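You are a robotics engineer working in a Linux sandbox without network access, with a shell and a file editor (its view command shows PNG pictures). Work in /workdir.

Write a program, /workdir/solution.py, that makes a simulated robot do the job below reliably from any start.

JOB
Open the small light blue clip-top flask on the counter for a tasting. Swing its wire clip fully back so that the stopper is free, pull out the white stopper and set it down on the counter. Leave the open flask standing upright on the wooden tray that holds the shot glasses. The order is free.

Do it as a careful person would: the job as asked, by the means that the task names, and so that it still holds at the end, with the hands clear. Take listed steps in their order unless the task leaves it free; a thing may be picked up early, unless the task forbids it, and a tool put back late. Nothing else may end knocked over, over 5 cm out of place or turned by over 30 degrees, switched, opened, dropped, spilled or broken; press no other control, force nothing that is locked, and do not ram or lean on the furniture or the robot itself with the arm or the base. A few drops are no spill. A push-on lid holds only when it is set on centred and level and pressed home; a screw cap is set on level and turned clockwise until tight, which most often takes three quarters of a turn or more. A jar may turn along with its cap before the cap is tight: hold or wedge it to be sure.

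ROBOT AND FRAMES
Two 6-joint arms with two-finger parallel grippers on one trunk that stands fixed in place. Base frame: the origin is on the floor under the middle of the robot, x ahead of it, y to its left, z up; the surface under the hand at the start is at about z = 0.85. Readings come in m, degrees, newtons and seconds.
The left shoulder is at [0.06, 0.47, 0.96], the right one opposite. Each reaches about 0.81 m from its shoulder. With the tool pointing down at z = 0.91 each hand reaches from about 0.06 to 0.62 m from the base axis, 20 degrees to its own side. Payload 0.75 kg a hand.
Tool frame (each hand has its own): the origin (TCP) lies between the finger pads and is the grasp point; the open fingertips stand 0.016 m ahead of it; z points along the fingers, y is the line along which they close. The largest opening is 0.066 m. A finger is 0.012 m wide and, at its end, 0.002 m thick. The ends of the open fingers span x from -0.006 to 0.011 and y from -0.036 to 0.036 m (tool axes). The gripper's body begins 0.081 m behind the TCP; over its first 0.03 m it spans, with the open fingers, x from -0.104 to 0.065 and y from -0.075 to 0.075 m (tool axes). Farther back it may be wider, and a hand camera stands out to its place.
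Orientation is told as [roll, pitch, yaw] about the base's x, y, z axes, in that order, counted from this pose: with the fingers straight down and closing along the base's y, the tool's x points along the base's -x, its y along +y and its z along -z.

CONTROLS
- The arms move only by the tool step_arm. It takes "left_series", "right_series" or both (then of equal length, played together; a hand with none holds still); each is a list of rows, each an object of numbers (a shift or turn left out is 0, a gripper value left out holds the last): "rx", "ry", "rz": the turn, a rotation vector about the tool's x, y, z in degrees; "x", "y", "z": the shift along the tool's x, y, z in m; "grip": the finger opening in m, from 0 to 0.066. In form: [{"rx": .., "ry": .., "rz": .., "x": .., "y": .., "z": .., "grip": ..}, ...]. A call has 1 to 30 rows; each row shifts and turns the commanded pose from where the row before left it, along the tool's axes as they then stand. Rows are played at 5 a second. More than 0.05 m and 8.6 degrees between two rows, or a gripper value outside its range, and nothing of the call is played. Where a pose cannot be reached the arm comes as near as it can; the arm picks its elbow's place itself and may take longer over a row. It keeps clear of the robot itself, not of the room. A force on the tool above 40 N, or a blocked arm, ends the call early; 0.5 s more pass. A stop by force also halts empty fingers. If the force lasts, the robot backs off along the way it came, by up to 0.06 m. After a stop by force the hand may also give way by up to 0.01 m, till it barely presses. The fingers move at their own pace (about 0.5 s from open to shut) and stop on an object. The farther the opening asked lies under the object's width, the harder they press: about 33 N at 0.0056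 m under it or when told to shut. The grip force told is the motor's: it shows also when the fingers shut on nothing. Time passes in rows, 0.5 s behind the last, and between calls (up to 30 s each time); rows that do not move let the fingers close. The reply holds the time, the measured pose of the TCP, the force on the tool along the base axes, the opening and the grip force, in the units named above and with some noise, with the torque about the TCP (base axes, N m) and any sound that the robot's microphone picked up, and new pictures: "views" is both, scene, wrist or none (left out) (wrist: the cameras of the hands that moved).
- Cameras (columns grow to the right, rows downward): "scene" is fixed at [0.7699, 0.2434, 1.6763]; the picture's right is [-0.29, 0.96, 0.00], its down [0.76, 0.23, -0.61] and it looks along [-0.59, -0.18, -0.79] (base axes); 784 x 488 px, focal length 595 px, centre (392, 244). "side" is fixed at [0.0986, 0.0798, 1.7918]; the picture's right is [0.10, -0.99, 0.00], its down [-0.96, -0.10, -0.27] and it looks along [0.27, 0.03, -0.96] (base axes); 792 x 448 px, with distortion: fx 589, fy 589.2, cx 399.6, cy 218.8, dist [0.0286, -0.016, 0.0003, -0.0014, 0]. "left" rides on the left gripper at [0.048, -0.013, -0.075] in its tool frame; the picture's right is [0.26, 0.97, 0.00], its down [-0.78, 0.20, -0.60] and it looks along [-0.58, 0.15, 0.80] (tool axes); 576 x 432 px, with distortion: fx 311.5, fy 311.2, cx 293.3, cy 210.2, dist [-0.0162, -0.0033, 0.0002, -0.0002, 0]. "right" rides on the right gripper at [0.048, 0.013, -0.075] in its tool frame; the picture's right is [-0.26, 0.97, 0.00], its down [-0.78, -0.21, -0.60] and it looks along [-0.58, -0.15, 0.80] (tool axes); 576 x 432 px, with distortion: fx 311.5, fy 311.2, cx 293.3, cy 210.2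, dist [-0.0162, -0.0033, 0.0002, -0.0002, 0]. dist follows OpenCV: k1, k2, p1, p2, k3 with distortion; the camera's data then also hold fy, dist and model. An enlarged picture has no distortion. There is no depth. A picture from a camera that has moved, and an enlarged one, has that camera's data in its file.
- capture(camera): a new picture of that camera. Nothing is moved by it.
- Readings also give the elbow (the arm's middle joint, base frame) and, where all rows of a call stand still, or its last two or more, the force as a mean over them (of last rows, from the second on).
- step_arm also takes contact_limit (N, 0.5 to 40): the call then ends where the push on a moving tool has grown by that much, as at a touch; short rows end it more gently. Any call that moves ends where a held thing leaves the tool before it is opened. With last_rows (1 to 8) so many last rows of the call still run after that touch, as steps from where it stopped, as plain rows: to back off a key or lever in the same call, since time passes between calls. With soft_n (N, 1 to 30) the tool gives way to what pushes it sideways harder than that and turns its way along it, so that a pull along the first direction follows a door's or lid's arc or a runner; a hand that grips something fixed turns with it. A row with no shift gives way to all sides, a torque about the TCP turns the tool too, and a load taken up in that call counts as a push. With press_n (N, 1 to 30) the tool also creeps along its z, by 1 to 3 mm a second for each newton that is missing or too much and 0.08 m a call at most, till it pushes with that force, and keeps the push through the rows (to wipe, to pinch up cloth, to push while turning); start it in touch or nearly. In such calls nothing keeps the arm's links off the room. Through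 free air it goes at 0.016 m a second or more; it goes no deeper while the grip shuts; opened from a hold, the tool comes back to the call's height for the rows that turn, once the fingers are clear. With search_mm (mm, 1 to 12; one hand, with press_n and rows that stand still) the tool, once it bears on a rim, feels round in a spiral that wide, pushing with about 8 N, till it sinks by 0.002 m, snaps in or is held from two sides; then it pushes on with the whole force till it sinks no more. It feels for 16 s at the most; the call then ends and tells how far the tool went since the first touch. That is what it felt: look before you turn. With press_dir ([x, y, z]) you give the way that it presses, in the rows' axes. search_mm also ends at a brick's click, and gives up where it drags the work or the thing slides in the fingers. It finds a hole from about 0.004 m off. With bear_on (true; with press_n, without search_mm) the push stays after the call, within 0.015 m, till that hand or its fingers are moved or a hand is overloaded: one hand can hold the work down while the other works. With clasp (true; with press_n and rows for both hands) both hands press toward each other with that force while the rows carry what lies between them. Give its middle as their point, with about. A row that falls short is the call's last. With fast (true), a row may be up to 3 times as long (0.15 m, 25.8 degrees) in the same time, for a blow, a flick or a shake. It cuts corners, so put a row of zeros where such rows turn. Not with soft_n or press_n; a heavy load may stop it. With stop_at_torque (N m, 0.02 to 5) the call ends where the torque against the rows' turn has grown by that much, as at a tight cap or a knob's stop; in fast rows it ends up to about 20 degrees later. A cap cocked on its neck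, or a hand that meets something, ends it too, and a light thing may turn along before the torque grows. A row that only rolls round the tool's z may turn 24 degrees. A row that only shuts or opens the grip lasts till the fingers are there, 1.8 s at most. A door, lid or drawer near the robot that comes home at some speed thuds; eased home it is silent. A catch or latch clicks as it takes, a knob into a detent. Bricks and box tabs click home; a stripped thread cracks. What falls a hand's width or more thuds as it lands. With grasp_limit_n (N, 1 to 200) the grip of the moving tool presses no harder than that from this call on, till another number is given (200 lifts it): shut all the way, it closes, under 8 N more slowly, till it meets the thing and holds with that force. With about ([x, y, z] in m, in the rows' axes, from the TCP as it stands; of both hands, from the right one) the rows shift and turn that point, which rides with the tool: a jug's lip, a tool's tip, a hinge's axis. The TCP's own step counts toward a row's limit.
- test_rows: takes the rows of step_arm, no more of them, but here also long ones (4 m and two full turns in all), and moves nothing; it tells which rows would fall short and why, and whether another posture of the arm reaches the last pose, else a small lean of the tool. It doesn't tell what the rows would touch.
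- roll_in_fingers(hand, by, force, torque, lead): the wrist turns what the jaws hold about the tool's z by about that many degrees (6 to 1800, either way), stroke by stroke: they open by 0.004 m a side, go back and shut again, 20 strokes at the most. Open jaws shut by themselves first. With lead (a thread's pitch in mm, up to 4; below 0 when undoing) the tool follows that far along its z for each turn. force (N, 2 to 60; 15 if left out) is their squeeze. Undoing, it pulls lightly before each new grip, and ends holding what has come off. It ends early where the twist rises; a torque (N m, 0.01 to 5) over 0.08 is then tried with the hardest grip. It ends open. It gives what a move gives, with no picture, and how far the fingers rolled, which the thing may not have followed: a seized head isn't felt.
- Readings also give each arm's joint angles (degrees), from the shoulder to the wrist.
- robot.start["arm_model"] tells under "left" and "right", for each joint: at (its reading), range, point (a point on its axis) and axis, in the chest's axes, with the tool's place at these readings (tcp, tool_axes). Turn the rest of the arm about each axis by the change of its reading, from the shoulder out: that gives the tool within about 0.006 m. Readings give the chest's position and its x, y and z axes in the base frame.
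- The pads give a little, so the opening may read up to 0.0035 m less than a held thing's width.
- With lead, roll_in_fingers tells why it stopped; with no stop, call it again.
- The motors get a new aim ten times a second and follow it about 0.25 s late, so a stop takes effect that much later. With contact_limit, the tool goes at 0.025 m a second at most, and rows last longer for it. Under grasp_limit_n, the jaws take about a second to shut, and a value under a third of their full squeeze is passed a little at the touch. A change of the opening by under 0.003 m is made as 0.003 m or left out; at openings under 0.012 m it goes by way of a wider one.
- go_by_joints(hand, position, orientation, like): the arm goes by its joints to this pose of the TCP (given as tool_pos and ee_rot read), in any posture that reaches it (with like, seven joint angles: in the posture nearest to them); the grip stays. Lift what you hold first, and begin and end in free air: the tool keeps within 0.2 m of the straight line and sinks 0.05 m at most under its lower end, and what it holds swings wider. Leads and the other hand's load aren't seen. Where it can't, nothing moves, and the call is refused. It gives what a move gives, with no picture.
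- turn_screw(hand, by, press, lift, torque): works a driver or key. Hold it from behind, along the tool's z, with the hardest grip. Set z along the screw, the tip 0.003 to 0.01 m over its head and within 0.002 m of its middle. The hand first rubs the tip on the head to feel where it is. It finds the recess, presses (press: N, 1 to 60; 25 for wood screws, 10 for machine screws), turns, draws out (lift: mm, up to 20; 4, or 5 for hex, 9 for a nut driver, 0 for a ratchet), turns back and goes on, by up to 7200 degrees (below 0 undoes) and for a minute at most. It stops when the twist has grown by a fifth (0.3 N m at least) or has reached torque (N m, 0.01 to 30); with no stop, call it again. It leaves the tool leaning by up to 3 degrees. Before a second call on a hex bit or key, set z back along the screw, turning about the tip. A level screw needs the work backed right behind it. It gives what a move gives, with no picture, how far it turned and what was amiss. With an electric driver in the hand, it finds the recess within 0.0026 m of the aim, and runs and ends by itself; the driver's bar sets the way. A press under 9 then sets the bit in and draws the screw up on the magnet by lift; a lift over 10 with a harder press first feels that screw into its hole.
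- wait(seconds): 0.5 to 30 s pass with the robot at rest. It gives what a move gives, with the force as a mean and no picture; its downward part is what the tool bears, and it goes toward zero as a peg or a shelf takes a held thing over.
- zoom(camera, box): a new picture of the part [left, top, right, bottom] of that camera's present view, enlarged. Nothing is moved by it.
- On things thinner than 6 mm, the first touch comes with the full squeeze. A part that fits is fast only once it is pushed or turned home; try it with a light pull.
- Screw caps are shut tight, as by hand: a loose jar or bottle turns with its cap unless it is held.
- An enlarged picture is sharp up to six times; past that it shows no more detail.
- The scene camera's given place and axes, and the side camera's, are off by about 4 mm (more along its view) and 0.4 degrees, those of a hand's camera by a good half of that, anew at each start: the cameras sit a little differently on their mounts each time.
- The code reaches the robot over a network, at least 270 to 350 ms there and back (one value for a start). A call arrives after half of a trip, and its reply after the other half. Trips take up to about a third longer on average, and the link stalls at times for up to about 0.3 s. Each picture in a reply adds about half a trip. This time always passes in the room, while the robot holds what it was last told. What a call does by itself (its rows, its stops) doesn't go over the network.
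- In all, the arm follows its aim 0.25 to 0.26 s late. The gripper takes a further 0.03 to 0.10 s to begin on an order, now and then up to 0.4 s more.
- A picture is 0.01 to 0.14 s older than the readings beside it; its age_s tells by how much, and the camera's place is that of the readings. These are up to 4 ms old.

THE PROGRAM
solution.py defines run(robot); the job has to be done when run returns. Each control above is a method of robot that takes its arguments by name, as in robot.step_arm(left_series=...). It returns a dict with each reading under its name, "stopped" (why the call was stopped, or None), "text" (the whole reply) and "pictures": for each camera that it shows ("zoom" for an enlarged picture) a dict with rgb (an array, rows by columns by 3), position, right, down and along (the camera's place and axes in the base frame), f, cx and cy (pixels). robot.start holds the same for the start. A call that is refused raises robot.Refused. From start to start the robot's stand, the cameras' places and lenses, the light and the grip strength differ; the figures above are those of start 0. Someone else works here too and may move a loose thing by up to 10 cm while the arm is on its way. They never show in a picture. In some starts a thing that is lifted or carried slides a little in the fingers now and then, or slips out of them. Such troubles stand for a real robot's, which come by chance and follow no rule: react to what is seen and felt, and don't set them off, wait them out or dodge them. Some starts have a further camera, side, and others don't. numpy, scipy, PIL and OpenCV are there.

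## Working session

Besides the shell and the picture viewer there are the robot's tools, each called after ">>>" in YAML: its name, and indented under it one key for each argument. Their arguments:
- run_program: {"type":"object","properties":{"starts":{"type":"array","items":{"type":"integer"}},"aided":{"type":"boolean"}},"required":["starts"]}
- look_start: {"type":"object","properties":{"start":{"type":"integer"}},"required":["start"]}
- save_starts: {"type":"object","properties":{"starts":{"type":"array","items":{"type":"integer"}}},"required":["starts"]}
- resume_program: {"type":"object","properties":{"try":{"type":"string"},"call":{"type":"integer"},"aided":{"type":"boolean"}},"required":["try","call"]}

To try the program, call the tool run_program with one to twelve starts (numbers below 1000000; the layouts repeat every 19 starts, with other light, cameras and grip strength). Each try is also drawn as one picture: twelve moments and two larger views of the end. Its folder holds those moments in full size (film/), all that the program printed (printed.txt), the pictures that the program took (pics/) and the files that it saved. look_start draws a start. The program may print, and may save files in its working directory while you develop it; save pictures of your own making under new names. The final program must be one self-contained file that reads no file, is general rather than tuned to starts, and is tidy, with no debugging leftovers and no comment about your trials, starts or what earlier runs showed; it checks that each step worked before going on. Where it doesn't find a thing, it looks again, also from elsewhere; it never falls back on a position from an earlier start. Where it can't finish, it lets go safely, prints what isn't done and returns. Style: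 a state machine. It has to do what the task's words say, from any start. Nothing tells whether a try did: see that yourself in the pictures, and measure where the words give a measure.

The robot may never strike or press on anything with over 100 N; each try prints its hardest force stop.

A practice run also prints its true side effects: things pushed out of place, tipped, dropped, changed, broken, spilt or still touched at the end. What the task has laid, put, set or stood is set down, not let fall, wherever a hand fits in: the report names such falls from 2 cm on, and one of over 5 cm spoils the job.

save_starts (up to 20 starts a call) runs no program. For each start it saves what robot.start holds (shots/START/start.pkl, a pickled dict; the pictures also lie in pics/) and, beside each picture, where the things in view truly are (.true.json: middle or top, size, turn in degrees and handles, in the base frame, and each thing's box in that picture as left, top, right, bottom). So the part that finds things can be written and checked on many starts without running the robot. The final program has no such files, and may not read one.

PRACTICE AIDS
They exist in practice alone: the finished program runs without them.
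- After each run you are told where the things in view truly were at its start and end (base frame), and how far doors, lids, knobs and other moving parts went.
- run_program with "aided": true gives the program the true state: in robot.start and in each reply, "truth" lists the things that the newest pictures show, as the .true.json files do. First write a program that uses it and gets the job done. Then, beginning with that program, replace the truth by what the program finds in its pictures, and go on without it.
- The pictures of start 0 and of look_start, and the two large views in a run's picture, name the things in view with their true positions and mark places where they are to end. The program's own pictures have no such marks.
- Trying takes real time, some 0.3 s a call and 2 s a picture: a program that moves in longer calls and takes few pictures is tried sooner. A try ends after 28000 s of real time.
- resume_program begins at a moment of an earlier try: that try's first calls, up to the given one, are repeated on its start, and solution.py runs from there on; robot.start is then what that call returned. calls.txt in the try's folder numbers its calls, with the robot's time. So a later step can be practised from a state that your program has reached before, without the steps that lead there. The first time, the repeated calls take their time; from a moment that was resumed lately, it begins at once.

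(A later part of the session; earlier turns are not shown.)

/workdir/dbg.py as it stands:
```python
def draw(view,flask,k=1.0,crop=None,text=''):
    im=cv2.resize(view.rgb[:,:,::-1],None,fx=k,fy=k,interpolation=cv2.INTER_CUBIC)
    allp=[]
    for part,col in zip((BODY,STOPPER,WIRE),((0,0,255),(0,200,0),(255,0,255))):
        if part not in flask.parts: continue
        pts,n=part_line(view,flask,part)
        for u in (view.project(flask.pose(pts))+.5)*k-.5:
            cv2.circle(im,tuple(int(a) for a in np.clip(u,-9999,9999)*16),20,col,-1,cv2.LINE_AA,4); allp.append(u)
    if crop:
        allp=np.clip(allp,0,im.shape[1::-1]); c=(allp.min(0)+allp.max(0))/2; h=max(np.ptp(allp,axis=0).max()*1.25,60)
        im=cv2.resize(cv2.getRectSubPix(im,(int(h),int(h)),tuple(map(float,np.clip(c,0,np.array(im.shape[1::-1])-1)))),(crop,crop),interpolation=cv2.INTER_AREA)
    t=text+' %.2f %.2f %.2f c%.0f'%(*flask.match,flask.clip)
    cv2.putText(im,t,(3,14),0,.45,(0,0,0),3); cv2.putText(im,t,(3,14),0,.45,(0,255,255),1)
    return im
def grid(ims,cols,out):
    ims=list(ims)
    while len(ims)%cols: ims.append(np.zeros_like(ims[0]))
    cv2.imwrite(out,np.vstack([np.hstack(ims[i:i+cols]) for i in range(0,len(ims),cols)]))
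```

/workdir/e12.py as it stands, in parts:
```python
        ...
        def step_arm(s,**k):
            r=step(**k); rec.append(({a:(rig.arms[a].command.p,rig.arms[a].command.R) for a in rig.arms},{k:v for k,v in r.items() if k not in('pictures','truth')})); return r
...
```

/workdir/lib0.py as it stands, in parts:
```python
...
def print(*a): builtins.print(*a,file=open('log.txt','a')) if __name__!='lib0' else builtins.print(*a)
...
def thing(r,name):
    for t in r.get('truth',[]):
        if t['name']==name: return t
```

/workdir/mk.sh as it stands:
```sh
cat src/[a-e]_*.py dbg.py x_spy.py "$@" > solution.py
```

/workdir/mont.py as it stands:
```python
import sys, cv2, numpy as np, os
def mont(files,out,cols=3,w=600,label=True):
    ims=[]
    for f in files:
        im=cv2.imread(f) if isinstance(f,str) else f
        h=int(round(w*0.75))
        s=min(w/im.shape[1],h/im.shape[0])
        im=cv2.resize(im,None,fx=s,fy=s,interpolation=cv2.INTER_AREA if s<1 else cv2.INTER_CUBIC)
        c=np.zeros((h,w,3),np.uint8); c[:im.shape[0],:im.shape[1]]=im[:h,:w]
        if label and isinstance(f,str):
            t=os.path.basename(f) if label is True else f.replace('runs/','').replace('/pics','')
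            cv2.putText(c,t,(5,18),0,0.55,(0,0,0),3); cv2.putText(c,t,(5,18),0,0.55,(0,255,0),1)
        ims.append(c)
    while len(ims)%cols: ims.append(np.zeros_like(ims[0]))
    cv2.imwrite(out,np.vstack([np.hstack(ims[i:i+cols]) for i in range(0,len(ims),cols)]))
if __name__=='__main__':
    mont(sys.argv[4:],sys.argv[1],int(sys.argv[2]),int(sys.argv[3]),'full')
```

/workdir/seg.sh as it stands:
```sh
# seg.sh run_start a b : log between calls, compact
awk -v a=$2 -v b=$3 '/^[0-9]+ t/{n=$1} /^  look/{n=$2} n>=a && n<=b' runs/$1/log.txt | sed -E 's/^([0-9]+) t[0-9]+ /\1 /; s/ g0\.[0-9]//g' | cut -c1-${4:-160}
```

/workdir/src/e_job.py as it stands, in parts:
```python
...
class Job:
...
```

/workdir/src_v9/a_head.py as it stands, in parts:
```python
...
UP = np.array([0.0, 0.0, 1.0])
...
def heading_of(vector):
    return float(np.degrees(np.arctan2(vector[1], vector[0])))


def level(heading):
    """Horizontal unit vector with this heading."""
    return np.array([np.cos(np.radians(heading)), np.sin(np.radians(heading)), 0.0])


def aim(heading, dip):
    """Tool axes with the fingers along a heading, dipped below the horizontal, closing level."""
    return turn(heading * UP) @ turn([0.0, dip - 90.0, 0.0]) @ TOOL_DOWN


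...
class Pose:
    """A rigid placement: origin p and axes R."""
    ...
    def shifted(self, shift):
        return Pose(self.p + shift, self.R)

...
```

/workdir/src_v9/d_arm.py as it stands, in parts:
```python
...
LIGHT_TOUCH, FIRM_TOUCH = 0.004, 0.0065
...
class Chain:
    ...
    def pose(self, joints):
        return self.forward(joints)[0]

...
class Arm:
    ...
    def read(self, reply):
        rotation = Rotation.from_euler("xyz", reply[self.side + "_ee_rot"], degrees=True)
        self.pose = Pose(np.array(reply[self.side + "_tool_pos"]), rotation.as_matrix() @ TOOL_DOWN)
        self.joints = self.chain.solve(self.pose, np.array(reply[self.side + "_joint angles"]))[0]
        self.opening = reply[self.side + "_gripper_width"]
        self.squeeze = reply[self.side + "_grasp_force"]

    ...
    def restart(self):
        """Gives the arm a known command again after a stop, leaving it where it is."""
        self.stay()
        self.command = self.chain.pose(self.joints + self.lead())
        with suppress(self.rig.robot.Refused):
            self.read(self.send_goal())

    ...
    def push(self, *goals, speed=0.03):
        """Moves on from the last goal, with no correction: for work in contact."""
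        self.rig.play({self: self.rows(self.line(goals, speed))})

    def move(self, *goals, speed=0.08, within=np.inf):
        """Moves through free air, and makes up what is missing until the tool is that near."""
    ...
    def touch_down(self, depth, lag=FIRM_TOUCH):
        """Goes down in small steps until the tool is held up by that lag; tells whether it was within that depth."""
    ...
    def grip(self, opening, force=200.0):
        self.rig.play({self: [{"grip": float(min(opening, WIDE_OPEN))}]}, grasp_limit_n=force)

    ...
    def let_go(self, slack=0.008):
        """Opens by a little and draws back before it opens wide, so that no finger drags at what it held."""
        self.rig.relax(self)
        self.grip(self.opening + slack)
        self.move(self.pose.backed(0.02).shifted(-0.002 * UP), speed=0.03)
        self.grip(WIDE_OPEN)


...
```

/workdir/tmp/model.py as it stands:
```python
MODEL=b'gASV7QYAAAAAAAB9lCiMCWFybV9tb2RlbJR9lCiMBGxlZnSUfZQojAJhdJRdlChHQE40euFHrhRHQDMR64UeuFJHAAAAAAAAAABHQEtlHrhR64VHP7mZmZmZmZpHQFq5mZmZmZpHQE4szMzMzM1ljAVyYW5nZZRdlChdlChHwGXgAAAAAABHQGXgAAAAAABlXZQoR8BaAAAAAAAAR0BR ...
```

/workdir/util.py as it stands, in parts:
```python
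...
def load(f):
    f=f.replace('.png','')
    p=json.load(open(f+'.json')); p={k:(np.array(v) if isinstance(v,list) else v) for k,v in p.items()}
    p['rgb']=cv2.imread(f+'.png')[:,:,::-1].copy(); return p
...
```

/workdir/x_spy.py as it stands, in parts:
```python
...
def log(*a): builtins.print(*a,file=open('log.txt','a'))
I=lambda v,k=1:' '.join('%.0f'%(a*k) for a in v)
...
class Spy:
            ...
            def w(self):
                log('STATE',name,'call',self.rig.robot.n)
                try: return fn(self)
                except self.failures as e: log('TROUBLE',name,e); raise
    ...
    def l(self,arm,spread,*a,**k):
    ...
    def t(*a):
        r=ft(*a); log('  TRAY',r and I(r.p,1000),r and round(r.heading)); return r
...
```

```bash
cd /workdir && sed -n 160,207p runs/063_start95/calls.txt | awk '{printf "%s:%s:%s  ",$1,$2,substr($4,1,2)}'; echo; awk '/^STATE pull_stopper/{f=1} f' runs/064_start95/log.txt | sed -E 's/ F\[[^]]*\]//g; s/^([0-9]+) t[0-9]+ /\1 /' | cut -c1-170 | head -70; cat > t60.py <<'E'
import glob,re,sys
for f in sorted(glob.glob('runs/0[3-9]*/log.txt')):
    L=open(f).read().split('STATE ')
    for i,b in enumerate(L):
        if b.startswith('lay_stopper'):
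            rows=[l for l in b.split('\n') if re.match(r'\d+ t\d+ R',l)]
            T=[(re.search(r' w([\d.]+)',l).group(1),re.search(r's\[\S+ \S+ (\d+)\] (\d+)',l)) for l in rows]
            prev=re.findall(r's\[\S+ \S+ \d+\] (\d+)',L[i-1])
            held=[m.group(2) for w,m in T if m and float(w)<25]; after=[m.group(2) for w,m in T if m and float(w)>=25]
            if held and prev: print(f[5:17],'pulled',prev[-1],'w',T[0][0],'over',held[0],'last',' '.join(held[-5:]),'| after',' '.join(after))
E
python3 t60.py | awk '{print}' | tail -100
```

```text
160:299.5:st  161:300.7:st  162:301.9:st  163:303.2:st  164:305.2:st  165:305.6:ca  166:307.3:zo  167:311.3:zo  168:311.8:zo  169:313.8:st  170:316.9:st  171:317.2:ca  172:320.8:zo  173:322.8:st  174:323.1:ca  175:324.3:zo  176:329.8:st  177:330.1:ca  178:331.9:zo  179:333.4:st  180:333.7:ca  181:335.4:zo  182:336.9:st  183:337.3:ca  184:339.2:zo  185:342.2:st  186:343.4:st  187:345.9:st  188:347.3:st  189:348.8:st  190:350.6:st  191:356.6:st  192:357.8:st  193:359.1:st  194:360.4:st  195:361.6:st  196:362.9:st  197:364.1:st  198:365.4:st  199:366.7:st  200:367.9:st  201:369.8:st  202:371.3:st  203:373.1:st  204:374.6:st  205:378.2:st  206:379.9:go  207:380.3:ca  
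STATE pull_stopper call 171
  SIGHT 399 162 859
174 R2 [394 110 1025] j(76 75 19 -82) w40.0 g0.1 | f[398 161 929] y-69 t2 c85.0 s[400 160 1001] 2 
175 R11 [378 78 1018] j(89 94 19 -102) w40.0 g0.1 | f[398 161 929] y-69 t2 c85.0 s[400 160 1001] 2 
  look 177 r d [10.4 -7.2 12.3] r [4.2 2.7 0.2] m 63 68 47 clip 85 tool [52.4 64.4 150.5] h-124
178 R4 [397 114 1026] j(75 73 19 -80) w40.0 g0.2 | f[398 161 929] y-69 t2 c85.0 s[400 161 1001] 2 
  look 180 r d [-2.5 -2.4 -5.2] r [-1.2 1.5 4.8] m 83 68 52 clip 85 tool [23.9 31.1 160.8] h-129
181 R5 [405 145 1017] j(64 63 20 -69) w40.0 g0.0 | f[398 161 929] y-69 t2 c85.0 s[400 161 1001] 2 
  look 183 r d [1.0 -1.1 -2.5] r [-0.5 0.1 -0.1] m 80 59 47 clip 85 tool [5.4 4.6 153.4] h-129
184 R2 [405 145 1018] j(64 65 20 -71) w40.0 g0.0 | f[398 161 929] y-69 t2 c85.0 s[400 161 1001] 2 
185 R2 [405 145 1016] j(64 65 20 -71) w40.0 g0.0 | f[398 161 929] y-69 t2 c85.0 s[400 161 1001] 2 
186 R2 [404 144 1015] j(65 65 20 -71) w40.0 g0.0 | f[398 161 929] y-69 t2 c85.0 s[400 161 1001] 2 
  look 188 r d [1.0 1.0 0.2] r [0.0 0.1 -0.1] m 82 59 53 clip 85 tool [7.3 5.8 151.3] h-128
189 R2 [406 145 1012] j(64 64 20 -70) w40.0 g0.0 | f[398 161 929] y-69 t2 c85.0 s[400 161 1001] 2 
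190 R2 [406 145 1016] j(65 65 20 -71) w40.0 g0.2 | f[398 161 929] y-69 t2 c85.0 s[400 161 1001] 2 
191 R2 [405 144 1014] j(65 65 20 -71) w40.0 g0.0 | f[398 161 929] y-69 t2 c85.0 s[400 161 1001] 2 
  look 193 r d [-0.1 0.5 0.0] r [0.0 -0.1 -0.0] m 80 59 52 clip 85 tool [6.7 6.4 150.2] h-128
194 R2 [406 143 1011] j(65 65 20 -70) w18.7 g7.2 | f[398 161 929] y-69 t2 c85.0 s[400 161 1001] 2 
195 R2 [406 143 1011] j(65 65 20 -70) w18.3 g31.5 | f[398 161 929] y-69 t2 c85.0 s[400 161 1001] 2 
196 L8 [386 157 947] j(132 118 37 -143) w25.7 g32.3 R8 [406 143 1012] j(65 65 20 -70) w18.2 g31.6 | f[398 161 929] y-69 t2 c85.0 s[400 161 1002] 2  heard: pop
197 L3 [387 156 947] j(132 118 37 -143) w25.7 g32.9 R3 [407 143 1020] j(65 66 20 -71) w18.2 g31.1 | f[399 161 929] y-69 t2 c85.0 s[400 161 1010] 3 
198 L3 [387 157 947] j(132 118 37 -143) w25.7 g32.9 R3 [407 142 1022] j(65 66 19 -70) w18.2 g30.8 | f[399 161 929] y-69 t1 c85.0 s[401 161 1012] 3 
199 L3 [387 157 947] j(132 118 37 -143) w25.7 g32.3 R3 [407 142 1028] j(65 65 19 -70) w18.2 g30.4 | f[399 161 929] y-69 t1 c85.0 s[400 160 1019] 3 
200 L6 [387 156 948] j(132 118 37 -144) w25.7 g32.1 R6 [407 141 1026] j(66 66 19 -71) w18.2 g30.6 | f[399 161 929] y-69 t1 c85.0 s[401 159 1016] 3 
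STATE lay_stopper call 200
  SPOT 350 -50 850 wish 410 -50 960
201 R22 [351 -51 900] j(117 100 18 -116) w18.1 g31.0 | f[399 161 929] y-69 t1 c85.0 s[343 -43 882] 17 
202 R2 [350 -52 897] j(117 101 18 -117) w18.1 g30.7 | f[399 161 929] y-69 t1 c85.0 s[342 -43 879] 18 
203 R2 [350 -52 895] j(117 103 18 -118) w18.1 g31.0 | f[399 161 929] y-69 t1 c85.0 s[342 -43 877] 18 
204 R2 [350 -52 892] j(117 104 18 -120) w18.1 g30.7 | f[399 161 929] y-69 t1 c85.0 s[342 -43 874] 18 
205 R2 [350 -51 889] j(117 105 19 -121) w18.1 g31.2 | f[399 161 929] y-69 t1 c85.0 s[342 -43 870] 18 
206 R2 [350 -52 886] j(117 107 19 -123) w18.1 g30.6 | f[399 161 929] y-69 t1 c85.0 s[341 -44 867] 18 
207 R2 [350 -51 884] j(118 108 19 -124) w18.1 g30.3 | f[399 161 929] y-69 t1 c85.0 s[341 -44 864] 18 
208 R2 [350 -51 879] j(118 109 19 -125) w18.1 g30.8 | f[399 161 929] y-69 t1 c85.0 s[340 -44 860] 18 
209 R2 [351 -51 879] j(118 110 19 -127) w18.1 g31.1 | f[399 161 929] y-69 t1 c85.0 s[341 -43 859] 18 
210 R2 [351 -50 879] j(118 112 20 -128) w18.1 g31.0 | f[399 161 929] y-69 t1 c85.0 s[341 -42 859] 17 
211 R2 [352 -50 879] j(118 113 20 -129) w18.1 g30.5 | f[399 161 929] y-69 t1 c85.0 s[341 -42 859] 17 
212 R5 [352 -50 879] j(118 114 20 -130) w18.1 g31.4 | f[399 161 929] y-69 t1 c85.0 s[342 -41 860] 17 
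213 R2 [354 -51 880] j(118 114 20 -130) w38.1 g0.0 | f[399 161 929] y-69 t1 c85.0 s[341 -44 858] 0 
214 R5 [349 -65 890] j(120 111 21 -128) w38.1 g0.1 | f[399 161 929] y-69 t1 c85.0 s[341 -44 858] 0 
215 R2 [349 -66 891] j(120 111 21 -128) w66.0 g0.0 | f[399 161 929] y-69 t1 c85.0 s[341 -44 858] 0 
216 R15 [320 -129 1072] j(117 44 34 -57) w66.0 g0.0 | f[399 161 929] y-68 t1 c85.0 s[341 -44 858] 0 
217 GO right 301 -269 1104 j 22 -27 0 116 32 66 -54 
  STOPPER 340 -40 860
STATE leave_flask call 219
220 GO right 301 -269 1104 j 22 -27 0 116 32 66 -54 
221 L2 [388 157 948] j(132 118 37 -144) w25.7 g32.9 | f[399 161 929] y-68 t1 c85.0 s[341 -44 858] 0 
222 L2 [388 157 948] j(132 119 37 -144) w33.7 g0.0 | f[401 163 929] y-68 t1 c85.0 s[341 -44 858] 0 
223 L5 [380 172 953] j(135 116 38 -143) w33.7 g0.0 | f[401 162 929] y-68 t0 c85.0 s[341 -44 858] 0 
224 L2 [381 172 953] j(135 116 38 -143) w65.7 g0.1 | f[401 162 929] y-68 t0 c85.0 s[341 -44 858] 0 
225 L4 [371 191 953] j(138 114 40 -143) w65.7 g0.1 | f[401 162 929] y-68 t0 c85.0 s[341 -44 858] 0 
  look 227 l d [3.4 -0.8 -2.2] r [1.1 0.4 -5.4] m 80 6 50 clip 85 tool [10.3 -44.4 99.7] h102
228 L11 [334 255 1070] j(137 77 47 -101) w65.7 g0.2 | f[401 162 929] y-68 t0 c85.0 s[341 -44 858] 0 
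229 GO left 300 271 1105 j 22 -28 0 116 31 66 -54 
END trims [-0.1 -0.2 0.0 0.0 -0.3 0.2 0.1] [-0.1 0.1 0.0 -0.1 -0.2 0.0 0.1]
035_start41/ pulled 2 w 18.5 over 17 last 17 17 17 17 16 | after 0 0 0
035_start42/ pulled 2 w 17.9 over 24 last 24 24 23 23 23 | after 0 0 0
035_start43/ pulled 2 w 18.1 over 16 last 16 15 15 16 16 | after 0 0 0
035_start45/ pulled 2 w 17.8 over 23 last 22 22 22 22 22 | after 0 0 0
035_start46/ pulled 2 w 17.8 over 17 last 17 17 17 17 16 | after 0 0 0
037_start44/ pulled 2 w 18.0 over 18 last 18 18 17 17 17 | after 0 0 0
038_start44/ pulled 0 w 18.1 over 19 last 19 19 19 18 18 | after 0 0 0
038_start47/ pulled 2 w 17.9 over 25 last 24 24 24 24 24 | after 0 0 0
039_start48/ pulled 2 w 17.8 over 17 last 17 18 17 17 17 | after 0 0 0
040_start44/ pulled 3 w 18.0 over 17 last 17 17 17 17 17 | after 0 0 0
041_start14/ pulled 2 w 17.7 over 16 last 16 16 15 15 15 | after 0 0 0
041_start16/ pulled 2 w 17.8 over 8 last 8 8 7 7 7 | after 0 0 0
041_start17/ pulled 2 w 17.9 over 16 last 15 15 15 15 14 | after 0 0 0
041_start19/ pulled 5 w 18.0 over 19 last 20 19 19 19 19 | after 0 0 0
043_start16/ pulled 2 w 18.1 over 17 last 17 17 17 16 16 | after 0 0 0
044_start2/l pulled 3 w 18.1 over 15 last 14 14 14 13 13 | after 0 0 0
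045_start49/ pulled 4 w 17.8 over 16 last 15 15 15 15 15 | after 0 0 0
045_start50/ pulled 2 w 18.1 over 17 last 17 17 17 16 16 | after 0 0 0
045_start51/ pulled 2 w 17.8 over 17 last 17 17 17 16 17 | after 0 0 0
045_start52/ pulled 3 w 17.9 over 16 last 16 16 15 15 15 | after 0 0 0
045_start54/ pulled 4 w 17.6 over 23 last 23 23 23 22 22 | after 0 0 0
045_start55/ pulled 2 w 17.7 over 16 last 16 15 15 16 16 | after 0 0 0
045_start56/ pulled 2 w 18.0 over 17 last 17 16 16 16 16 | after 0 0 0
046_start53/ pulled 3 w 18.0 over 16 last 16 16 16 15 15 | after 0 0 0 0
046_start54/ pulled 2 w 18.0 over 17 last 17 17 17 18 18 | after 0 0 0 0
046_start57/ pulled 6 w 17.6 over 19 last 19 19 19 19 19 | after 0 0 0 0
046_start58/ pulled 2 w 18.0 over 24 last 24 23 23 23 22 | after 0 0 0 0
046_start59/ pulled 3 w 17.9 over 15 last 14 14 14 14 14 | after 0 0 0 0
046_start60/ pulled 2 w 18.4 over 17 last 18 18 17 17 17 | after 0 0 0 0
046_start61/ pulled 2 w 17.6 over 24 last 23 23 23 23 23 | after 0 0 0 0
046_start62/ pulled 2 w 17.6 over 16 last 16 16 15 15 14 | after 0 0 0 0
048_start64/ pulled 3 w 17.9 over 23 last 23 23 22 22 22 | after 0 0 0 0
048_start68/ pulled 3 w 17.6 over 17 last 16 16 16 16 16 | after 0 0 0 0
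048_start72/ pulled 2 w 17.9 over 16 last 16 16 15 15 15 | after 0 0 0 0
048_start73/ pulled 2 w 18.0 over 17 last 17 17 17 16 16 | after 0 0 0 0
048_start74/ pulled 2 w 18.0 over 15 last 15 15 15 14 14 | after 0 0 0 0
048_start75/ pulled 4 w 17.8 over 15 last 14 14 13 13 13 | after 0 0 0 0
049_start53/ pulled 2 w 17.6 over 17 last 17 16 16 16 16 | after 0 0 0 0
056_start80/ pulled 2 w 18.0 over 24 last 23 23 23 23 22 | after 0 0 0 0
057_start2/l pulled 2 w 17.9 over 15 last 15 15 14 14 14 | after 0 0 0 0
057_start5/l pulled 2 w 17.8 over 15 last 15 14 14 14 13 | after 0 0 0 0
058_start20/ pulled 2 w 17.8 over 24 last 24 24 23 23 23 | after 0 0 0 0
058_start26/ pulled 3 w 18.2 over 25 last 24 24 24 23 23 | after 0 0 0 0
058_start28/ pulled 3 w 17.9 over 24 last 24 24 23 24 24 | after 0 0 0 0
058_start42/ pulled 2 w 17.7 over 24 last 24 24 23 23 23 | after 0 0 0 0
058_start45/ pulled 1 w 17.8 over 23 last 23 23 22 23 23 | after 0 0 0 0
061_start23/ pulled 2 w 18.1 over 24 last 23 23 22 22 22 | after 0 0 0 0
062_start22/ pulled 2 w 18.8 over 17 last 17 17 17 17 17 | after 0 0 0 0
064_start88/ pulled 2 w 17.9 over 17 last 17 17 16 16 16 | after 0 0 0 0
064_start89/ pulled 2 w 17.8 over 18 last 18 18 17 17 17 | after 0 0 0 0
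064_start95/ pulled 3 w 18.1 over 17 last 18 18 17 17 17 | after 0 0 0 0
```

```bash
cd /workdir && cat > solution.py <<'E'
def show(tag,r):
    s=[t for t in r.get('truth',[]) if 'stopper' in t['name']]
    print(tag,r['right_tool_pos'],r['right_ee_rot'],r['right_gripper_width'],r['right_joint angles'],s)
def run(robot):
    show('start',robot.start)
    r=robot.step_arm(right_series=[{'x':0.0}],views='both'); show('still',r)
    robot.zoom(camera='right',box=[200,130,400,280])
    show('open',robot.step_arm(right_series=[{'grip':0.038},{'x':0.0}]))
    show('wait',robot.wait(seconds=2))
E
```

```text
(no output)
```

>>> resume_program:
  try: "063_start95"
  call: 201
  aided: true

```text
start 95: the program ran to its end; ended at 376 s after 4 calls; force stops 0; side effects: flask blue/cap tipped; flask blue is still touched; picture: runs/065_start95/film.png
truly, at the start (base frame, m): wire clip middle [0.39, -0.06, 0.988], turned to 0.0 degrees (shut 0.0, open 85.0); blue clip top flask middle [0.386, -0.06, 0.92], turned -90.0 degrees; wooden tray middle [0.43, 0.2, 0.881], turned -90.0 degrees; bottle stopper middle [0.39, -0.06, 0.991], turned -90.0 degrees; kitchen scale tare button middle [0.504, -0.805, 0.869], slid to -0.0 (shut 0.0, open 0.002); shot glass middle [0.39, 0.31, 0.889], turned -90.0 degrees; ceramic tasting cup middle [0.53, -0.6, 0.879], turned -90.0 degrees; kitchen scale middle [0.59, -0.75, 0.859], turned -90.0 degrees; funnel middle [0.53, -0.96, 0.912], turned -60.0 degrees; shot glass middle [0.49, 0.31, 0.889], turned -90.0 degrees; certificate card middle [0.55, -0.5, 0.85], its own corners [[0.508, -0.439, 0.85], [0.516, -0.566, 0.85], [0.592, -0.561, 0.85], [0.583, -0.434, 0.85]], 100% lying open; screw cap middle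 [0.53, -1.1, 1.01], turned -90.0 degrees
truly, at the end (base frame, m): wire clip middle [0.378, 0.154, 0.975], turned to 85.0 degrees (shut 0.0, open 85.0); blue clip top flask middle [0.396, 0.165, 0.929], turned -58.0 degrees; wooden tray middle [0.43, 0.2, 0.881], turned -90.0 degrees; bottle stopper middle [0.345, -0.04, 0.858], turned -52.0 degrees; shot glass middle [0.39, 0.31, 0.889], turned -90.0 degrees; shot glass middle [0.49, 0.31, 0.889], turned -90.0 degrees; certificate card middle [0.53, -0.36, 0.85], its own corners [[0.499, -0.293, 0.85], [0.485, -0.419, 0.85], [0.561, -0.427, 0.85], [0.574, -0.301, 0.85]], 100% lying open; top base unit drawer middle [0.429, -0.405, 0.735], slid to 0.0 (shut 0.0, open 0.475); base unit door middle [0.229, 0.144, 0.484], turned to 0.0 degrees (shut 0.0, open 108.0)
truly, parts that move: wire clip turns from 0 (shut) to 85 (open) degrees: 0 at the start, 0 to 85 on the way, 85 at the end; kitchen scale tare button slides from 0 (shut) to 2 (open) mm: -0 at the start, -0 to -0 on the way, -0 at the end; top base unit drawer slides from 0 (shut) to 475 (open) mm: 0 at the start, 0 to 0 on the way, 0 at the end; base unit door turns from 0 (shut) to 108 (open) degrees: 0 at the start, 0 to 0 on the way, 0 at the end
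start [0.353, -0.0476, 0.8825] [-0.5, -52.9, 72.4] 0.0177 [48.1, 20.0, 0.0, 116.7, 110.2, 20.0, -126.7] [{'name': 'bottle stopper', 'centre': [0.342, -0.044, 0.859], 'size': [0.02, 0.02, 0.015], 'yaw': -58.0, 'tilt': 25, 'foot_top_z': [0.846, 0.872]}]
still [0.3529, -0.0476, 0.8825] [-0.4, -52.9, 72.4] 0.0177 [48.1, 20.0, 0.0, 116.7, 110.2, 20.0, -126.6] [{'name': 'bottle stopper', 'centre': [0.342, -0.044, 0.859], 'size': [0.02, 0.02, 0.015], 'yaw': -58.0, 'tilt': 25, 'foot_top_z': [0.846, 0.872]}]
open [0.3537, -0.0473, 0.883] [-1.0, -53.1, 72.9] 0.0377 [48.1, 20.0, 0.0, 116.7, 111.0, 20.0, -127.7] [{'name': 'bottle stopper', 'centre': [0.345, -0.04, 0.858], 'size': [0.02, 0.02, 0.015], 'yaw': -52.0, 'tilt': 49, 'foot_top_z': [0.843, 0.874]}]
wait [0.3537, -0.0473, 0.883] [-1.0, -53.1, 72.9] 0.0377 [48.1, 20.0, 0.0, 116.7, 111.0, 20.0, -127.7] [{'name': 'bottle stopper', 'centre': [0.345, -0.04, 0.858], 'size': [0.02, 0.02, 0.015], 'yaw': -52.0, 'tilt': 49, 'foot_top_z': [0.843, 0.874]}]
```

```bash
cd /workdir && cat > tmp/x_lay.py <<'E'

import base64
def run(robot):
    s=Spy(robot); s.start=dict(robot.start); s.start.update(pickle.loads(base64.b64decode(MODEL)))
    s.start['pictures']={c:robot.capture(camera=c)['pictures'][c] for c in ('left','right')}
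    j=Job(s); a=j.opener; a.restart()
    for force in (6.0,3.0,1.5):
        log('FORCE',force)
        a.touch_down(0.06)
        a.grip(0.0,force)
        back=-level(heading_of(a.pose.R[:,2]))
        for i in range(8): a.push(a.goal.shifted(0.002*back))
        log('forward')
        for i in range(14):
            a.push(a.goal.shifted(-0.002*back))
            st=s.thing('stopper')
            if i>3 and st['tilt']>=21: break
        a.grip(0.0)
        a.move(a.pose.shifted(0.015*UP))
E
sh mk.sh tmp/x_lay.py tmp/model.py; python3 - <<'E'
import pickle,numpy as np,glob
for s in sorted(glob.glob('/workdir/shots/*/start.pkl'))[:8]:
    d=pickle.load(open(s,'rb')); print(s,np.round(d['arm_model']['right']['point'][1],3),np.round(d['arm_model']['left']['point'][1],3),d['chest position'])
E
```

```text
/workdir/shots/0/start.pkl [ 0.06 -0.47  0.  ] [0.06 0.47 0.  ] [-0.0, 0.0002, 0.9599]
/workdir/shots/1/start.pkl [ 0.06 -0.47  0.  ] [0.06 0.47 0.  ] [0.0, 0.0001, 0.9599]
/workdir/shots/10/start.pkl [ 0.06 -0.47  0.  ] [0.06 0.47 0.  ] [-0.0001, 0.0, 0.96]
/workdir/shots/11/start.pkl [ 0.06 -0.47  0.  ] [0.06 0.47 0.  ] [-0.0001, -0.0, 0.96]
/workdir/shots/12/start.pkl [ 0.06 -0.47  0.  ] [0.06 0.47 0.  ] [0.0001, -0.0002, 0.9599]
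/workdir/shots/13/start.pkl [ 0.06 -0.47  0.  ] [0.06 0.47 0.  ] [-0.0, 0.0001, 0.9601]
/workdir/shots/14/start.pkl [ 0.06 -0.47  0.  ] [0.06 0.47 0.  ] [0.0, -0.0002, 0.9599]
/workdir/shots/15/start.pkl [ 0.06 -0.47  0.  ] [0.06 0.47 0.  ] [-0.0, -0.0, 0.9598]
```

>>> resume_program:
  try: "063_start95"
  call: 191
  aided: true

```text
start 95: the program ran to its end; ended at 449 s after 74 calls; force stops 0; side effects: flask blue/cap tipped; flask blue is still touched; flask blue/cap is still touched; picture: runs/066_start95/film.png
truly, at the start (base frame, m): wire clip middle [0.39, -0.06, 0.988], turned to 0.0 degrees (shut 0.0, open 85.0); blue clip top flask middle [0.386, -0.06, 0.92], turned -90.0 degrees; wooden tray middle [0.43, 0.2, 0.881], turned -90.0 degrees; bottle stopper middle [0.39, -0.06, 0.991], turned -90.0 degrees; kitchen scale tare button middle [0.504, -0.805, 0.869], slid to -0.0 (shut 0.0, open 0.002); shot glass middle [0.39, 0.31, 0.889], turned -90.0 degrees; ceramic tasting cup middle [0.53, -0.6, 0.879], turned -90.0 degrees; kitchen scale middle [0.59, -0.75, 0.859], turned -90.0 degrees; funnel middle [0.53, -0.96, 0.912], turned -60.0 degrees; shot glass middle [0.49, 0.31, 0.889], turned -90.0 degrees; certificate card middle [0.55, -0.5, 0.85], its own corners [[0.508, -0.439, 0.85], [0.516, -0.566, 0.85], [0.592, -0.561, 0.85], [0.583, -0.434, 0.85]], 100% lying open; screw cap middle [0.53, -1.1, 1.01], turned -90.0 degrees
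truly, at the end (base frame, m): wire clip middle [0.378, 0.154, 0.975], turned to 85.0 degrees (shut 0.0, open 85.0); blue clip top flask middle [0.396, 0.165, 0.929], turned -58.0 degrees; wooden tray middle [0.43, 0.2, 0.881], turned -90.0 degrees; bottle stopper middle [0.343, -0.057, 0.876], turned -56.0 degrees; shot glass middle [0.39, 0.31, 0.889], turned -90.0 degrees; shot glass middle [0.49, 0.31, 0.889], turned -90.0 degrees; certificate card middle [0.53, -0.36, 0.85], its own corners [[0.499, -0.293, 0.85], [0.485, -0.419, 0.85], [0.561, -0.427, 0.85], [0.574, -0.301, 0.85]], 100% lying open; top base unit drawer middle [0.429, -0.405, 0.735], slid to 0.0 (shut 0.0, open 0.475)
truly, parts that move: wire clip turns from 0 (shut) to 85 (open) degrees: 0 at the start, 0 to 85 on the way, 85 at the end; kitchen scale tare button slides from 0 (shut) to 2 (open) mm: -0 at the start, -0 to -0 on the way, -0 at the end; top base unit drawer slides from 0 (shut) to 475 (open) mm: 0 at the start, 0 to 0 on the way, 0 at the end; base unit door turns from 0 (shut) to 108 (open) degrees: 0 at the start, 0 to 0 on the way, 0 at the end; second base unit drawer slides from 0 (shut) to 475 (open) mm: 0 at the start, 0 to 0 on the way, 0 at the end
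```

```bash
cd /workdir && cat > lay.sh <<'E'
sed -E 's/^([0-9]+) t[0-9]+ R[0-9]+ /\1 /; s/ j\([^)]*\)//; s/\| f.* s\[/s[/' runs/$1/log.txt | cut -c1-120
E
sh lay.sh 066_start95
```

```text
1 t359 GO right 351 -49 902 j 48 17 0 116 98 19 -114 
FORCE 6.0
2 [351 -48 897] F[1 2 4] w17.8 g29.4 s[342 -44 875] 25 
3 [351 -48 894] F[1 3 5] w17.8 g30.2 s[342 -44 872] 25 
4 [351 -48 891] F[0 3 3] w17.8 g29.8 s[342 -44 868] 25 
5 [352 -48 890] F[2 3 5] w17.8 g30.4 s[342 -44 867] 25 
6 [351 -49 886] F[-0 3 4] w17.8 g30.2 s[341 -45 862] 25 
7 [351 -49 883] F[2 4 5] w17.8 g30.0 s[341 -45 859] 25 
8 [351 -49 883] F[1 1 6] w17.8 g30.0 s[341 -45 859] 25 
9 [352 -48 882] F[-0 0 10] w17.8 g29.8 s[341 -44 859] 25 
10 [352 -48 883] F[-2 -1 13] w17.8 g29.3 s[341 -44 859] 25 
11 [352 -47 882] F[-1 0 8] w18.4 g6.1 s[341 -43 859] 28 
12 [351 -49 881] F[8 13 -4] w18.4 g6.7 s[340 -45 859] 26 
13 [351 -51 881] F[8 13 -2] w18.4 g6.6 s[340 -46 859] 25 
14 [349 -53 881] F[9 13 -3] w18.4 g6.7 s[338 -49 859] 25 
15 [349 -54 881] F[8 12 -4] w18.4 g6.4 s[338 -50 859] 25 
16 [348 -56 881] F[8 13 -4] w18.4 g6.0 s[337 -52 859] 25 
17 [348 -58 881] F[9 13 -3] w18.4 g6.6 s[336 -54 859] 24 
18 [347 -59 881] F[9 13 -3] w18.4 g6.3 s[336 -56 859] 24 
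19 [347 -61 881] F[8 13 -3] w18.4 g6.5 s[335 -57 859] 24 
forward
20 [348 -61 881] F[-9 -9 8] w18.5 g6.9 s[337 -57 859] 27 
21 [349 -59 880] F[-8 -10 7] w18.5 g6.9 s[337 -56 859] 35 
22 [350 -57 879] F[-10 -13 8] w18.4 g6.8 s[338 -55 859] 39 
23 [350 -56 879] F[-9 -13 8] w18.4 g5.9 s[339 -54 859] 39 
24 [352 -54 879] F[-10 -12 8] w18.4 g6.5 s[340 -52 859] 39 
25 [351 -54 879] F[-9 -12 8] w17.7 g32.8 s[340 -51 859] 39 
26 [352 -56 892] F[2 -1 -8] w17.7 g32.9 s[342 -53 873] 39 
FORCE 3.0
27 [352 -57 889] F[2 2 5] w17.7 g33.2 s[341 -53 869] 39 
28 [351 -57 885] F[2 1 4] w17.7 g33.1 s[340 -54 865] 39 
29 [352 -57 881] F[-0 -1 5] w17.7 g32.7 s[340 -54 861] 39 
30 [352 -57 879] F[-1 -0 6] w17.7 g32.5 s[340 -54 859] 39 
31 [352 -56 879] F[-0 1 6] w17.7 g33.2 s[341 -53 859] 39 
32 [353 -55 879] F[1 -1 9] w17.7 g33.1 s[341 -52 859] 39 
33 [354 -55 879] F[0 -1 12] w17.7 g32.8 s[341 -52 859] 38 
34 [353 -55 879] F[-4 -3 10] w18.4 g3.4 s[341 -52 859] 38 
35 [352 -56 879] F[9 11 -3] w18.5 g2.8 s[340 -53 859] 38 
36 [352 -57 879] F[10 12 -2] w18.5 g3.5 s[339 -54 859] 38 
37 [351 -59 879] F[9 13 -2] w18.5 g3.9 s[338 -56 859] 38 
38 [350 -60 879] F[8 12 -2] w18.5 g4.2 s[338 -57 859] 38 
39 [350 -62 879] F[8 12 -2] w18.5 g3.9 s[337 -59 859] 38 
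40 [349 -63 880] F[10 12 -3] w18.5 g3.3 s[336 -60 859] 38 
41 [348 -65 879] F[8 13 -2] w18.5 g4.1 s[336 -62 859] 38 
42 [348 -66 880] F[8 12 -2] w18.5 g3.5 s[335 -63 859] 38 
forward
43 [348 -66 880] F[-9 -12 14] w18.6 g3.4 s[335 -63 859] 38 
44 [349 -64 879] F[-10 -14 11] w18.6 g4.3 s[336 -61 859] 38 
45 [350 -63 879] F[-10 -14 10] w18.6 g4.2 s[338 -60 859] 38 
46 [351 -61 879] F[-10 -13 12] w18.5 g4.0 s[339 -58 859] 38 
47 [352 -60 879] F[-10 -15 10] w18.5 g4.0 s[340 -57 859] 38 
48 [352 -59 879] F[-7 -11 9] w17.7 g33.4 s[339 -56 859] 38 
49 [351 -60 891] F[-0 -1 -8] w17.6 g32.6 s[340 -56 872] 38 
FORCE 1.5
50 [351 -59 886] F[-2 -1 5] w17.6 g33.0 s[340 -56 865] 38 
51 [352 -60 884] F[-2 -2 4] w17.6 g33.0 s[340 -56 863] 38 
52 [353 -60 882] F[1 2 5] w17.6 g33.2 s[341 -56 862] 38 
53 [353 -59 880] F[1 1 4] w17.6 g33.1 s[341 -56 860] 38 
54 [353 -59 880] F[0 0 7] w17.6 g32.6 s[341 -55 859] 38 
55 [354 -58 880] F[1 1 8] w17.6 g33.0 s[341 -55 859] 38 
56 [354 -57 879] F[-2 -3 14] w17.6 g32.8 s[341 -54 859] 37 
57 [355 -57 880] F[1 1 11] w18.5 g3.9 s[342 -53 859] 37 
58 [354 -58 880] F[10 10 -4] w18.5 g3.4 s[340 -55 859] 37 
59 [352 -60 880] F[8 11 -3] w18.5 g3.2 s[339 -57 859] 37 
60 [351 -62 880] F[10 11 -3] w18.5 g3.5 s[338 -58 859] 37 
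61 [350 -63 880] F[9 12 -4] w18.5 g4.0 s[337 -59 859] 37 
62 [350 -65 880] F[9 12 -2] w18.5 g3.4 s[336 -62 859] 37 
63 [349 -66 880] F[8 12 -2] w18.6 g4.0 s[336 -63 859] 37 
64 [349 -68 880] F[8 12 -2] w18.6 g3.4 s[335 -65 859] 37 
65 [348 -70 880] F[8 12 -2] w18.5 g3.7 s[334 -67 859] 37 
forward
66 [348 -70 880] F[-11 -14 10] w18.6 g3.9 s[335 -66 859] 37 
67 [349 -68 880] F[-11 -14 10] w18.6 g4.1 s[336 -65 859] 37 
68 [350 -67 880] F[-10 -14 9] w18.6 g3.6 s[337 -64 859] 37 
69 [351 -65 880] F[-9 -14 10] w18.6 g4.1 s[338 -62 859] 37 
70 [352 -63 880] F[-9 -14 11] w18.6 g3.7 s[339 -60 859] 37 
71 [352 -63 880] F[-11 -12 11] w17.7 g32.9 s[339 -60 859] 37 
72 [354 -61 894] F[2 0 -8] w17.6 g32.9 s[343 -57 875] 37 
```

```bash
cd /workdir && cat > tmp/x_lay.py <<'E'

import base64
def run(robot):
    s=Spy(robot); s.start=dict(robot.start); s.start.update(pickle.loads(base64.b64decode(MODEL)))
    s.start['pictures']={c:robot.capture(camera=c)['pictures'][c] for c in ('left','right')}
    j=Job(s); a=j.opener; a.restart()
    a.touch_down(0.06,LIGHT_TOUCH)
    robot.zoom(camera='right',box=[190,120,390,270])
    a.grip(0.0,7.0)
    back=-level(heading_of(a.pose.R[:,2]))
    for i in range(8): a.push(a.goal.shifted(0.002*back-0.0015*UP))
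    robot.zoom(camera='right',box=[190,120,390,270])
    a.let_go(0.02)
    robot.zoom(camera='right',box=[190,120,390,270])
E
sh mk.sh tmp/x_lay.py tmp/model.py
```

```text
(no output)
```

>>> resume_program:
  try: "063_start95"
  call: 191
  aided: true

```text
start 95: the program ran to its end; ended at 389 s after 27 calls; force stops 0; side effects: flask blue is still touched; picture: runs/067_start95/film.png
truly, at the start (base frame, m): wire clip middle [0.39, -0.06, 0.988], turned to 0.0 degrees (shut 0.0, open 85.0); blue clip top flask middle [0.386, -0.06, 0.92], turned -90.0 degrees; wooden tray middle [0.43, 0.2, 0.881], turned -90.0 degrees; bottle stopper middle [0.39, -0.06, 0.991], turned -90.0 degrees; kitchen scale tare button middle [0.504, -0.805, 0.869], slid to -0.0 (shut 0.0, open 0.002); shot glass middle [0.39, 0.31, 0.889], turned -90.0 degrees; ceramic tasting cup middle [0.53, -0.6, 0.879], turned -90.0 degrees; kitchen scale middle [0.59, -0.75, 0.859], turned -90.0 degrees; funnel middle [0.53, -0.96, 0.912], turned -60.0 degrees; shot glass middle [0.49, 0.31, 0.889], turned -90.0 degrees; certificate card middle [0.55, -0.5, 0.85], its own corners [[0.508, -0.439, 0.85], [0.516, -0.566, 0.85], [0.592, -0.561, 0.85], [0.583, -0.434, 0.85]], 100% lying open; screw cap middle [0.53, -1.1, 1.01], turned -90.0 degrees
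truly, at the end (base frame, m): wire clip middle [0.378, 0.154, 0.975], turned to 85.0 degrees (shut 0.0, open 85.0); blue clip top flask middle [0.396, 0.165, 0.929], turned -58.0 degrees; wooden tray middle [0.43, 0.2, 0.881], turned -90.0 degrees; bottle stopper middle [0.339, -0.054, 0.858], turned -62.0 degrees; shot glass middle [0.39, 0.31, 0.889], turned -90.0 degrees; shot glass middle [0.49, 0.31, 0.889], turned -90.0 degrees; certificate card middle [0.53, -0.36, 0.85], its own corners [[0.499, -0.293, 0.85], [0.485, -0.419, 0.85], [0.561, -0.427, 0.85], [0.574, -0.301, 0.85]], 100% lying open; top base unit drawer middle [0.429, -0.405, 0.735], slid to 0.0 (shut 0.0, open 0.475); second base unit drawer middle [0.429, -0.405, 0.601], slid to 0.0 (shut 0.0, open 0.475)
truly, parts that move: wire clip turns from 0 (shut) to 85 (open) degrees: 0 at the start, 0 to 85 on the way, 85 at the end; kitchen scale tare button slides from 0 (shut) to 2 (open) mm: -0 at the start, -0 to -0 on the way, -0 at the end; top base unit drawer slides from 0 (shut) to 475 (open) mm: 0 at the start, 0 to 0 on the way, 0 at the end; base unit door turns from 0 (shut) to 108 (open) degrees: 0 at the start, 0 to 0 on the way, 0 at the end; second base unit drawer slides from 0 (shut) to 475 (open) mm: 0 at the start, 0 to 0 on the way, 0 at the end
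```

```bash
cd /workdir && sh lay.sh 067_start95; python3 mont.py tmp/m.png 3 420 $(ls runs/067_start95/pics/*zoom.png | tail -3)
```

```text
1 t359 GO right 352 -50 901 j 48 17 0 116 98 18 -114 
2 [352 -49 898] F[0 3 5] w17.8 g30.0 s[344 -45 875] 25 
3 [352 -49 894] F[-0 4 5] w17.8 g30.0 s[343 -45 871] 25 
4 [353 -49 892] F[0 4 5] w17.8 g30.0 s[343 -45 869] 25 
5 [352 -50 889] F[1 2 4] w17.8 g30.4 s[343 -45 866] 25 
6 [353 -49 886] F[2 2 4] w17.8 g29.9 s[343 -45 863] 25 
7 [352 -50 883] F[2 3 5] w17.8 g29.9 s[342 -46 859] 25 
8 [353 -49 882] F[1 3 6] w17.8 g30.3 s[342 -45 859] 25 
9 [353 -49 883] F[-0 1 10] w17.8 g30.0 s[343 -45 859] 25 
10 [354 -49 882] F[1 2 9] w18.3 g7.9 s[343 -44 859] 26 
11 [353 -49 882] F[4 9 3] w18.3 g7.9 s[342 -45 859] 25 
12 [353 -50 882] F[10 13 -1] w18.3 g8.2 s[342 -46 859] 24 
13 [352 -52 882] F[8 13 -2] w18.3 g7.8 s[341 -48 859] 23 
14 [352 -54 882] F[8 12 0] w18.3 g8.6 s[340 -50 859] 22 
15 [352 -55 882] F[9 13 0] w18.3 g8.2 s[340 -50 859] 22 
16 [351 -57 882] F[8 12 1] w18.3 g8.6 s[339 -52 858] 12 
17 [351 -59 881] F[9 13 1] w18.4 g8.1 s[339 -53 858] 6 
18 [351 -60 881] F[9 13 2] w18.3 g8.3 s[339 -54 858] 4 
19 [350 -60 880] F[-2 0 0] w18.3 g8.3 s[338 -54 858] 4 
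20 [352 -61 881] F[2 1 -2] w38.3 g0.1 s[339 -54 858] 0 
21 [347 -76 890] F[9 12 -7] w38.3 g0.1 s[339 -54 858] 0 
22 [348 -77 891] F[11 8 -6] w66.0 g0.0 s[339 -54 858] 0 
```

View /workdir/tmp/m.png

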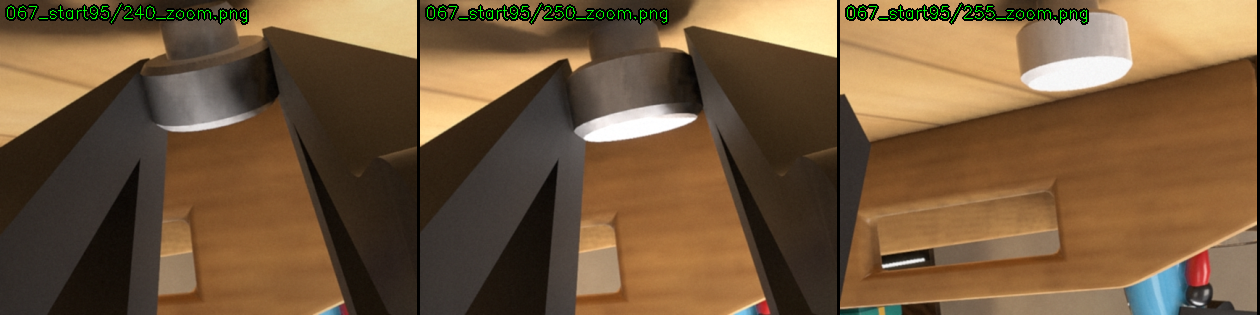

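```bash
cd /workdir && sed -i '/robot.zoom/d; s/grip(0.0,7.0)/grip(0.0,5.5)/; s/range(8)/range(11)/' tmp/x_lay.py && sh mk.sh tmp/x_lay.py tmp/model.py; for s in 88 96 98; do python3 - $s <<'E'
import sys
L=[l.split() for l in open(f'/workdir/runs/063_start{sys.argv[1]}/calls.txt')]
g=[i for i,l in enumerate(L) if l[3]=='go_by_joints'][-3]
print(sys.argv[1],[(L[i][0],round(float(L[i][1])-float(L[i-1][1]),1)) for i in range(g-25,g) if float(L[i][1])-float(L[i-1][1])>4])
E
done
```

```text
88 [('244', 5.8)]
96 [('208', 6.0)]
98 [('236', 5.9)]
```

>>> resume_program:
  try: "063_start95"
  call: 191
  aided: true

```text
start 95: the program ran to its end; ended at 390 s after 26 calls; force stops 0; side effects: flask blue/cap tipped; flask blue is still touched; picture: runs/068_start95/film.png
truly, at the start (base frame, m): wire clip middle [0.39, -0.06, 0.988], turned to 0.0 degrees (shut 0.0, open 85.0); blue clip top flask middle [0.386, -0.06, 0.92], turned -90.0 degrees; wooden tray middle [0.43, 0.2, 0.881], turned -90.0 degrees; bottle stopper middle [0.39, -0.06, 0.991], turned -90.0 degrees; kitchen scale tare button middle [0.504, -0.805, 0.869], slid to -0.0 (shut 0.0, open 0.002); shot glass middle [0.39, 0.31, 0.889], turned -90.0 degrees; ceramic tasting cup middle [0.53, -0.6, 0.879], turned -90.0 degrees; kitchen scale middle [0.59, -0.75, 0.859], turned -90.0 degrees; funnel middle [0.53, -0.96, 0.912], turned -60.0 degrees; shot glass middle [0.49, 0.31, 0.889], turned -90.0 degrees; certificate card middle [0.55, -0.5, 0.85], its own corners [[0.508, -0.439, 0.85], [0.516, -0.566, 0.85], [0.592, -0.561, 0.85], [0.583, -0.434, 0.85]], 100% lying open; screw cap middle [0.53, -1.1, 1.01], turned -90.0 degrees
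truly, at the end (base frame, m): wire clip middle [0.378, 0.154, 0.975], turned to 85.0 degrees (shut 0.0, open 85.0); blue clip top flask middle [0.396, 0.165, 0.929], turned -58.0 degrees; wooden tray middle [0.43, 0.2, 0.881], turned -90.0 degrees; bottle stopper middle [0.342, -0.059, 0.858], turned -66.0 degrees; shot glass middle [0.39, 0.31, 0.889], turned -90.0 degrees; shot glass middle [0.49, 0.31, 0.889], turned -90.0 degrees; certificate card middle [0.53, -0.36, 0.85], its own corners [[0.499, -0.293, 0.85], [0.485, -0.419, 0.85], [0.561, -0.427, 0.85], [0.574, -0.301, 0.85]], 100% lying open; top base unit drawer middle [0.429, -0.405, 0.735], slid to 0.0 (shut 0.0, open 0.475); second base unit drawer middle [0.429, -0.405, 0.601], slid to 0.0 (shut 0.0, open 0.475)
truly, parts that move: wire clip turns from 0 (shut) to 85 (open) degrees: 0 at the start, 0 to 85 on the way, 85 at the end; kitchen scale tare button slides from 0 (shut) to 2 (open) mm: -0 at the start, -0 to -0 on the way, -0 at the end; top base unit drawer slides from 0 (shut) to 475 (open) mm: 0 at the start, 0 to 0 on the way, 0 at the end; base unit door turns from 0 (shut) to 108 (open) degrees: 0 at the start, 0 to 0 on the way, 0 at the end; second base unit drawer slides from 0 (shut) to 475 (open) mm: 0 at the start, 0 to 0 on the way, 0 at the end
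```

```bash
cd /workdir && sh lay.sh 068_start95 | tail -n +7
```

```text
7 [353 -49 885] F[0 2 8] w17.7 g29.5 s[343 -45 859] 25 
8 [353 -48 885] F[-1 0 9] w17.7 g29.8 s[343 -44 859] 25 
9 [353 -48 885] F[0 3 8] w18.3 g7.0 s[343 -44 859] 25 
10 [354 -49 885] F[8 11 2] w18.4 g7.2 s[343 -45 859] 22 
11 [353 -50 885] F[9 13 -3] w18.3 g6.8 s[343 -46 859] 20 
12 [352 -52 885] F[9 13 -1] w18.3 g6.9 s[342 -47 859] 18 
13 [352 -54 884] F[8 12 -0] w18.4 g7.0 s[341 -49 858] 9 
14 [352 -56 884] F[9 12 -0] w18.4 g6.7 s[341 -50 858] 5 
15 [351 -57 884] F[10 13 0] w18.4 g7.5 s[340 -51 858] 4 
16 [350 -59 884] F[10 14 1] w18.4 g7.7 s[340 -52 858] 7 
17 [350 -61 884] F[8 14 2] w18.4 g7.6 s[339 -53 858] 11 
18 [350 -62 883] F[8 12 2] w18.4 g7.4 s[339 -53 859] 16 
19 [349 -65 882] F[8 8 2] w18.5 g6.2 s[338 -55 859] 28 
20 [349 -67 880] F[3 6 4] w18.5 g5.8 s[338 -57 859] 37 
21 [350 -67 880] F[1 1 0] w18.4 g6.0 s[338 -57 859] 37 
22 [351 -68 880] F[1 -2 -3] w38.0 g0.0 s[342 -59 858] 49 
23 [346 -82 889] F[8 12 -8] w38.4 g0.1 s[342 -59 858] 49 
24 [346 -82 890] F[8 11 -7] w66.0 g0.1 s[342 -59 858] 49 
```

```bash
cd /workdir && cat > tmp/x_lay.py <<'E'

import base64
def run(robot):
    s=Spy(robot); s.start=dict(robot.start); s.start.update(pickle.loads(base64.b64decode(MODEL)))
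    s.start['pictures']={c:robot.capture(camera=c)['pictures'][c] for c in ('left','right')}
    j=Job(s); a=j.opener; a.restart()
    p=a.pose.p+0.008*UP; h=heading_of(a.pose.R[:,2])
    for dip in (38,33,30,27,24,21,17):
        a.move(Pose(p,a.pose.R),Pose(p,aim(h,dip)))
        a.touch_down(0.06,LIGHT_TOUCH)
        st=s.thing('stopper')
        print(dip,'read dip %.1f'%np.degrees(np.arcsin(-a.pose.R[2,2])),I(a.pose.p,1000),I(a.joints),st['centre'],st['tilt'])
E
sh mk.sh tmp/x_lay.py tmp/model.py
```

```text
(no output)
```

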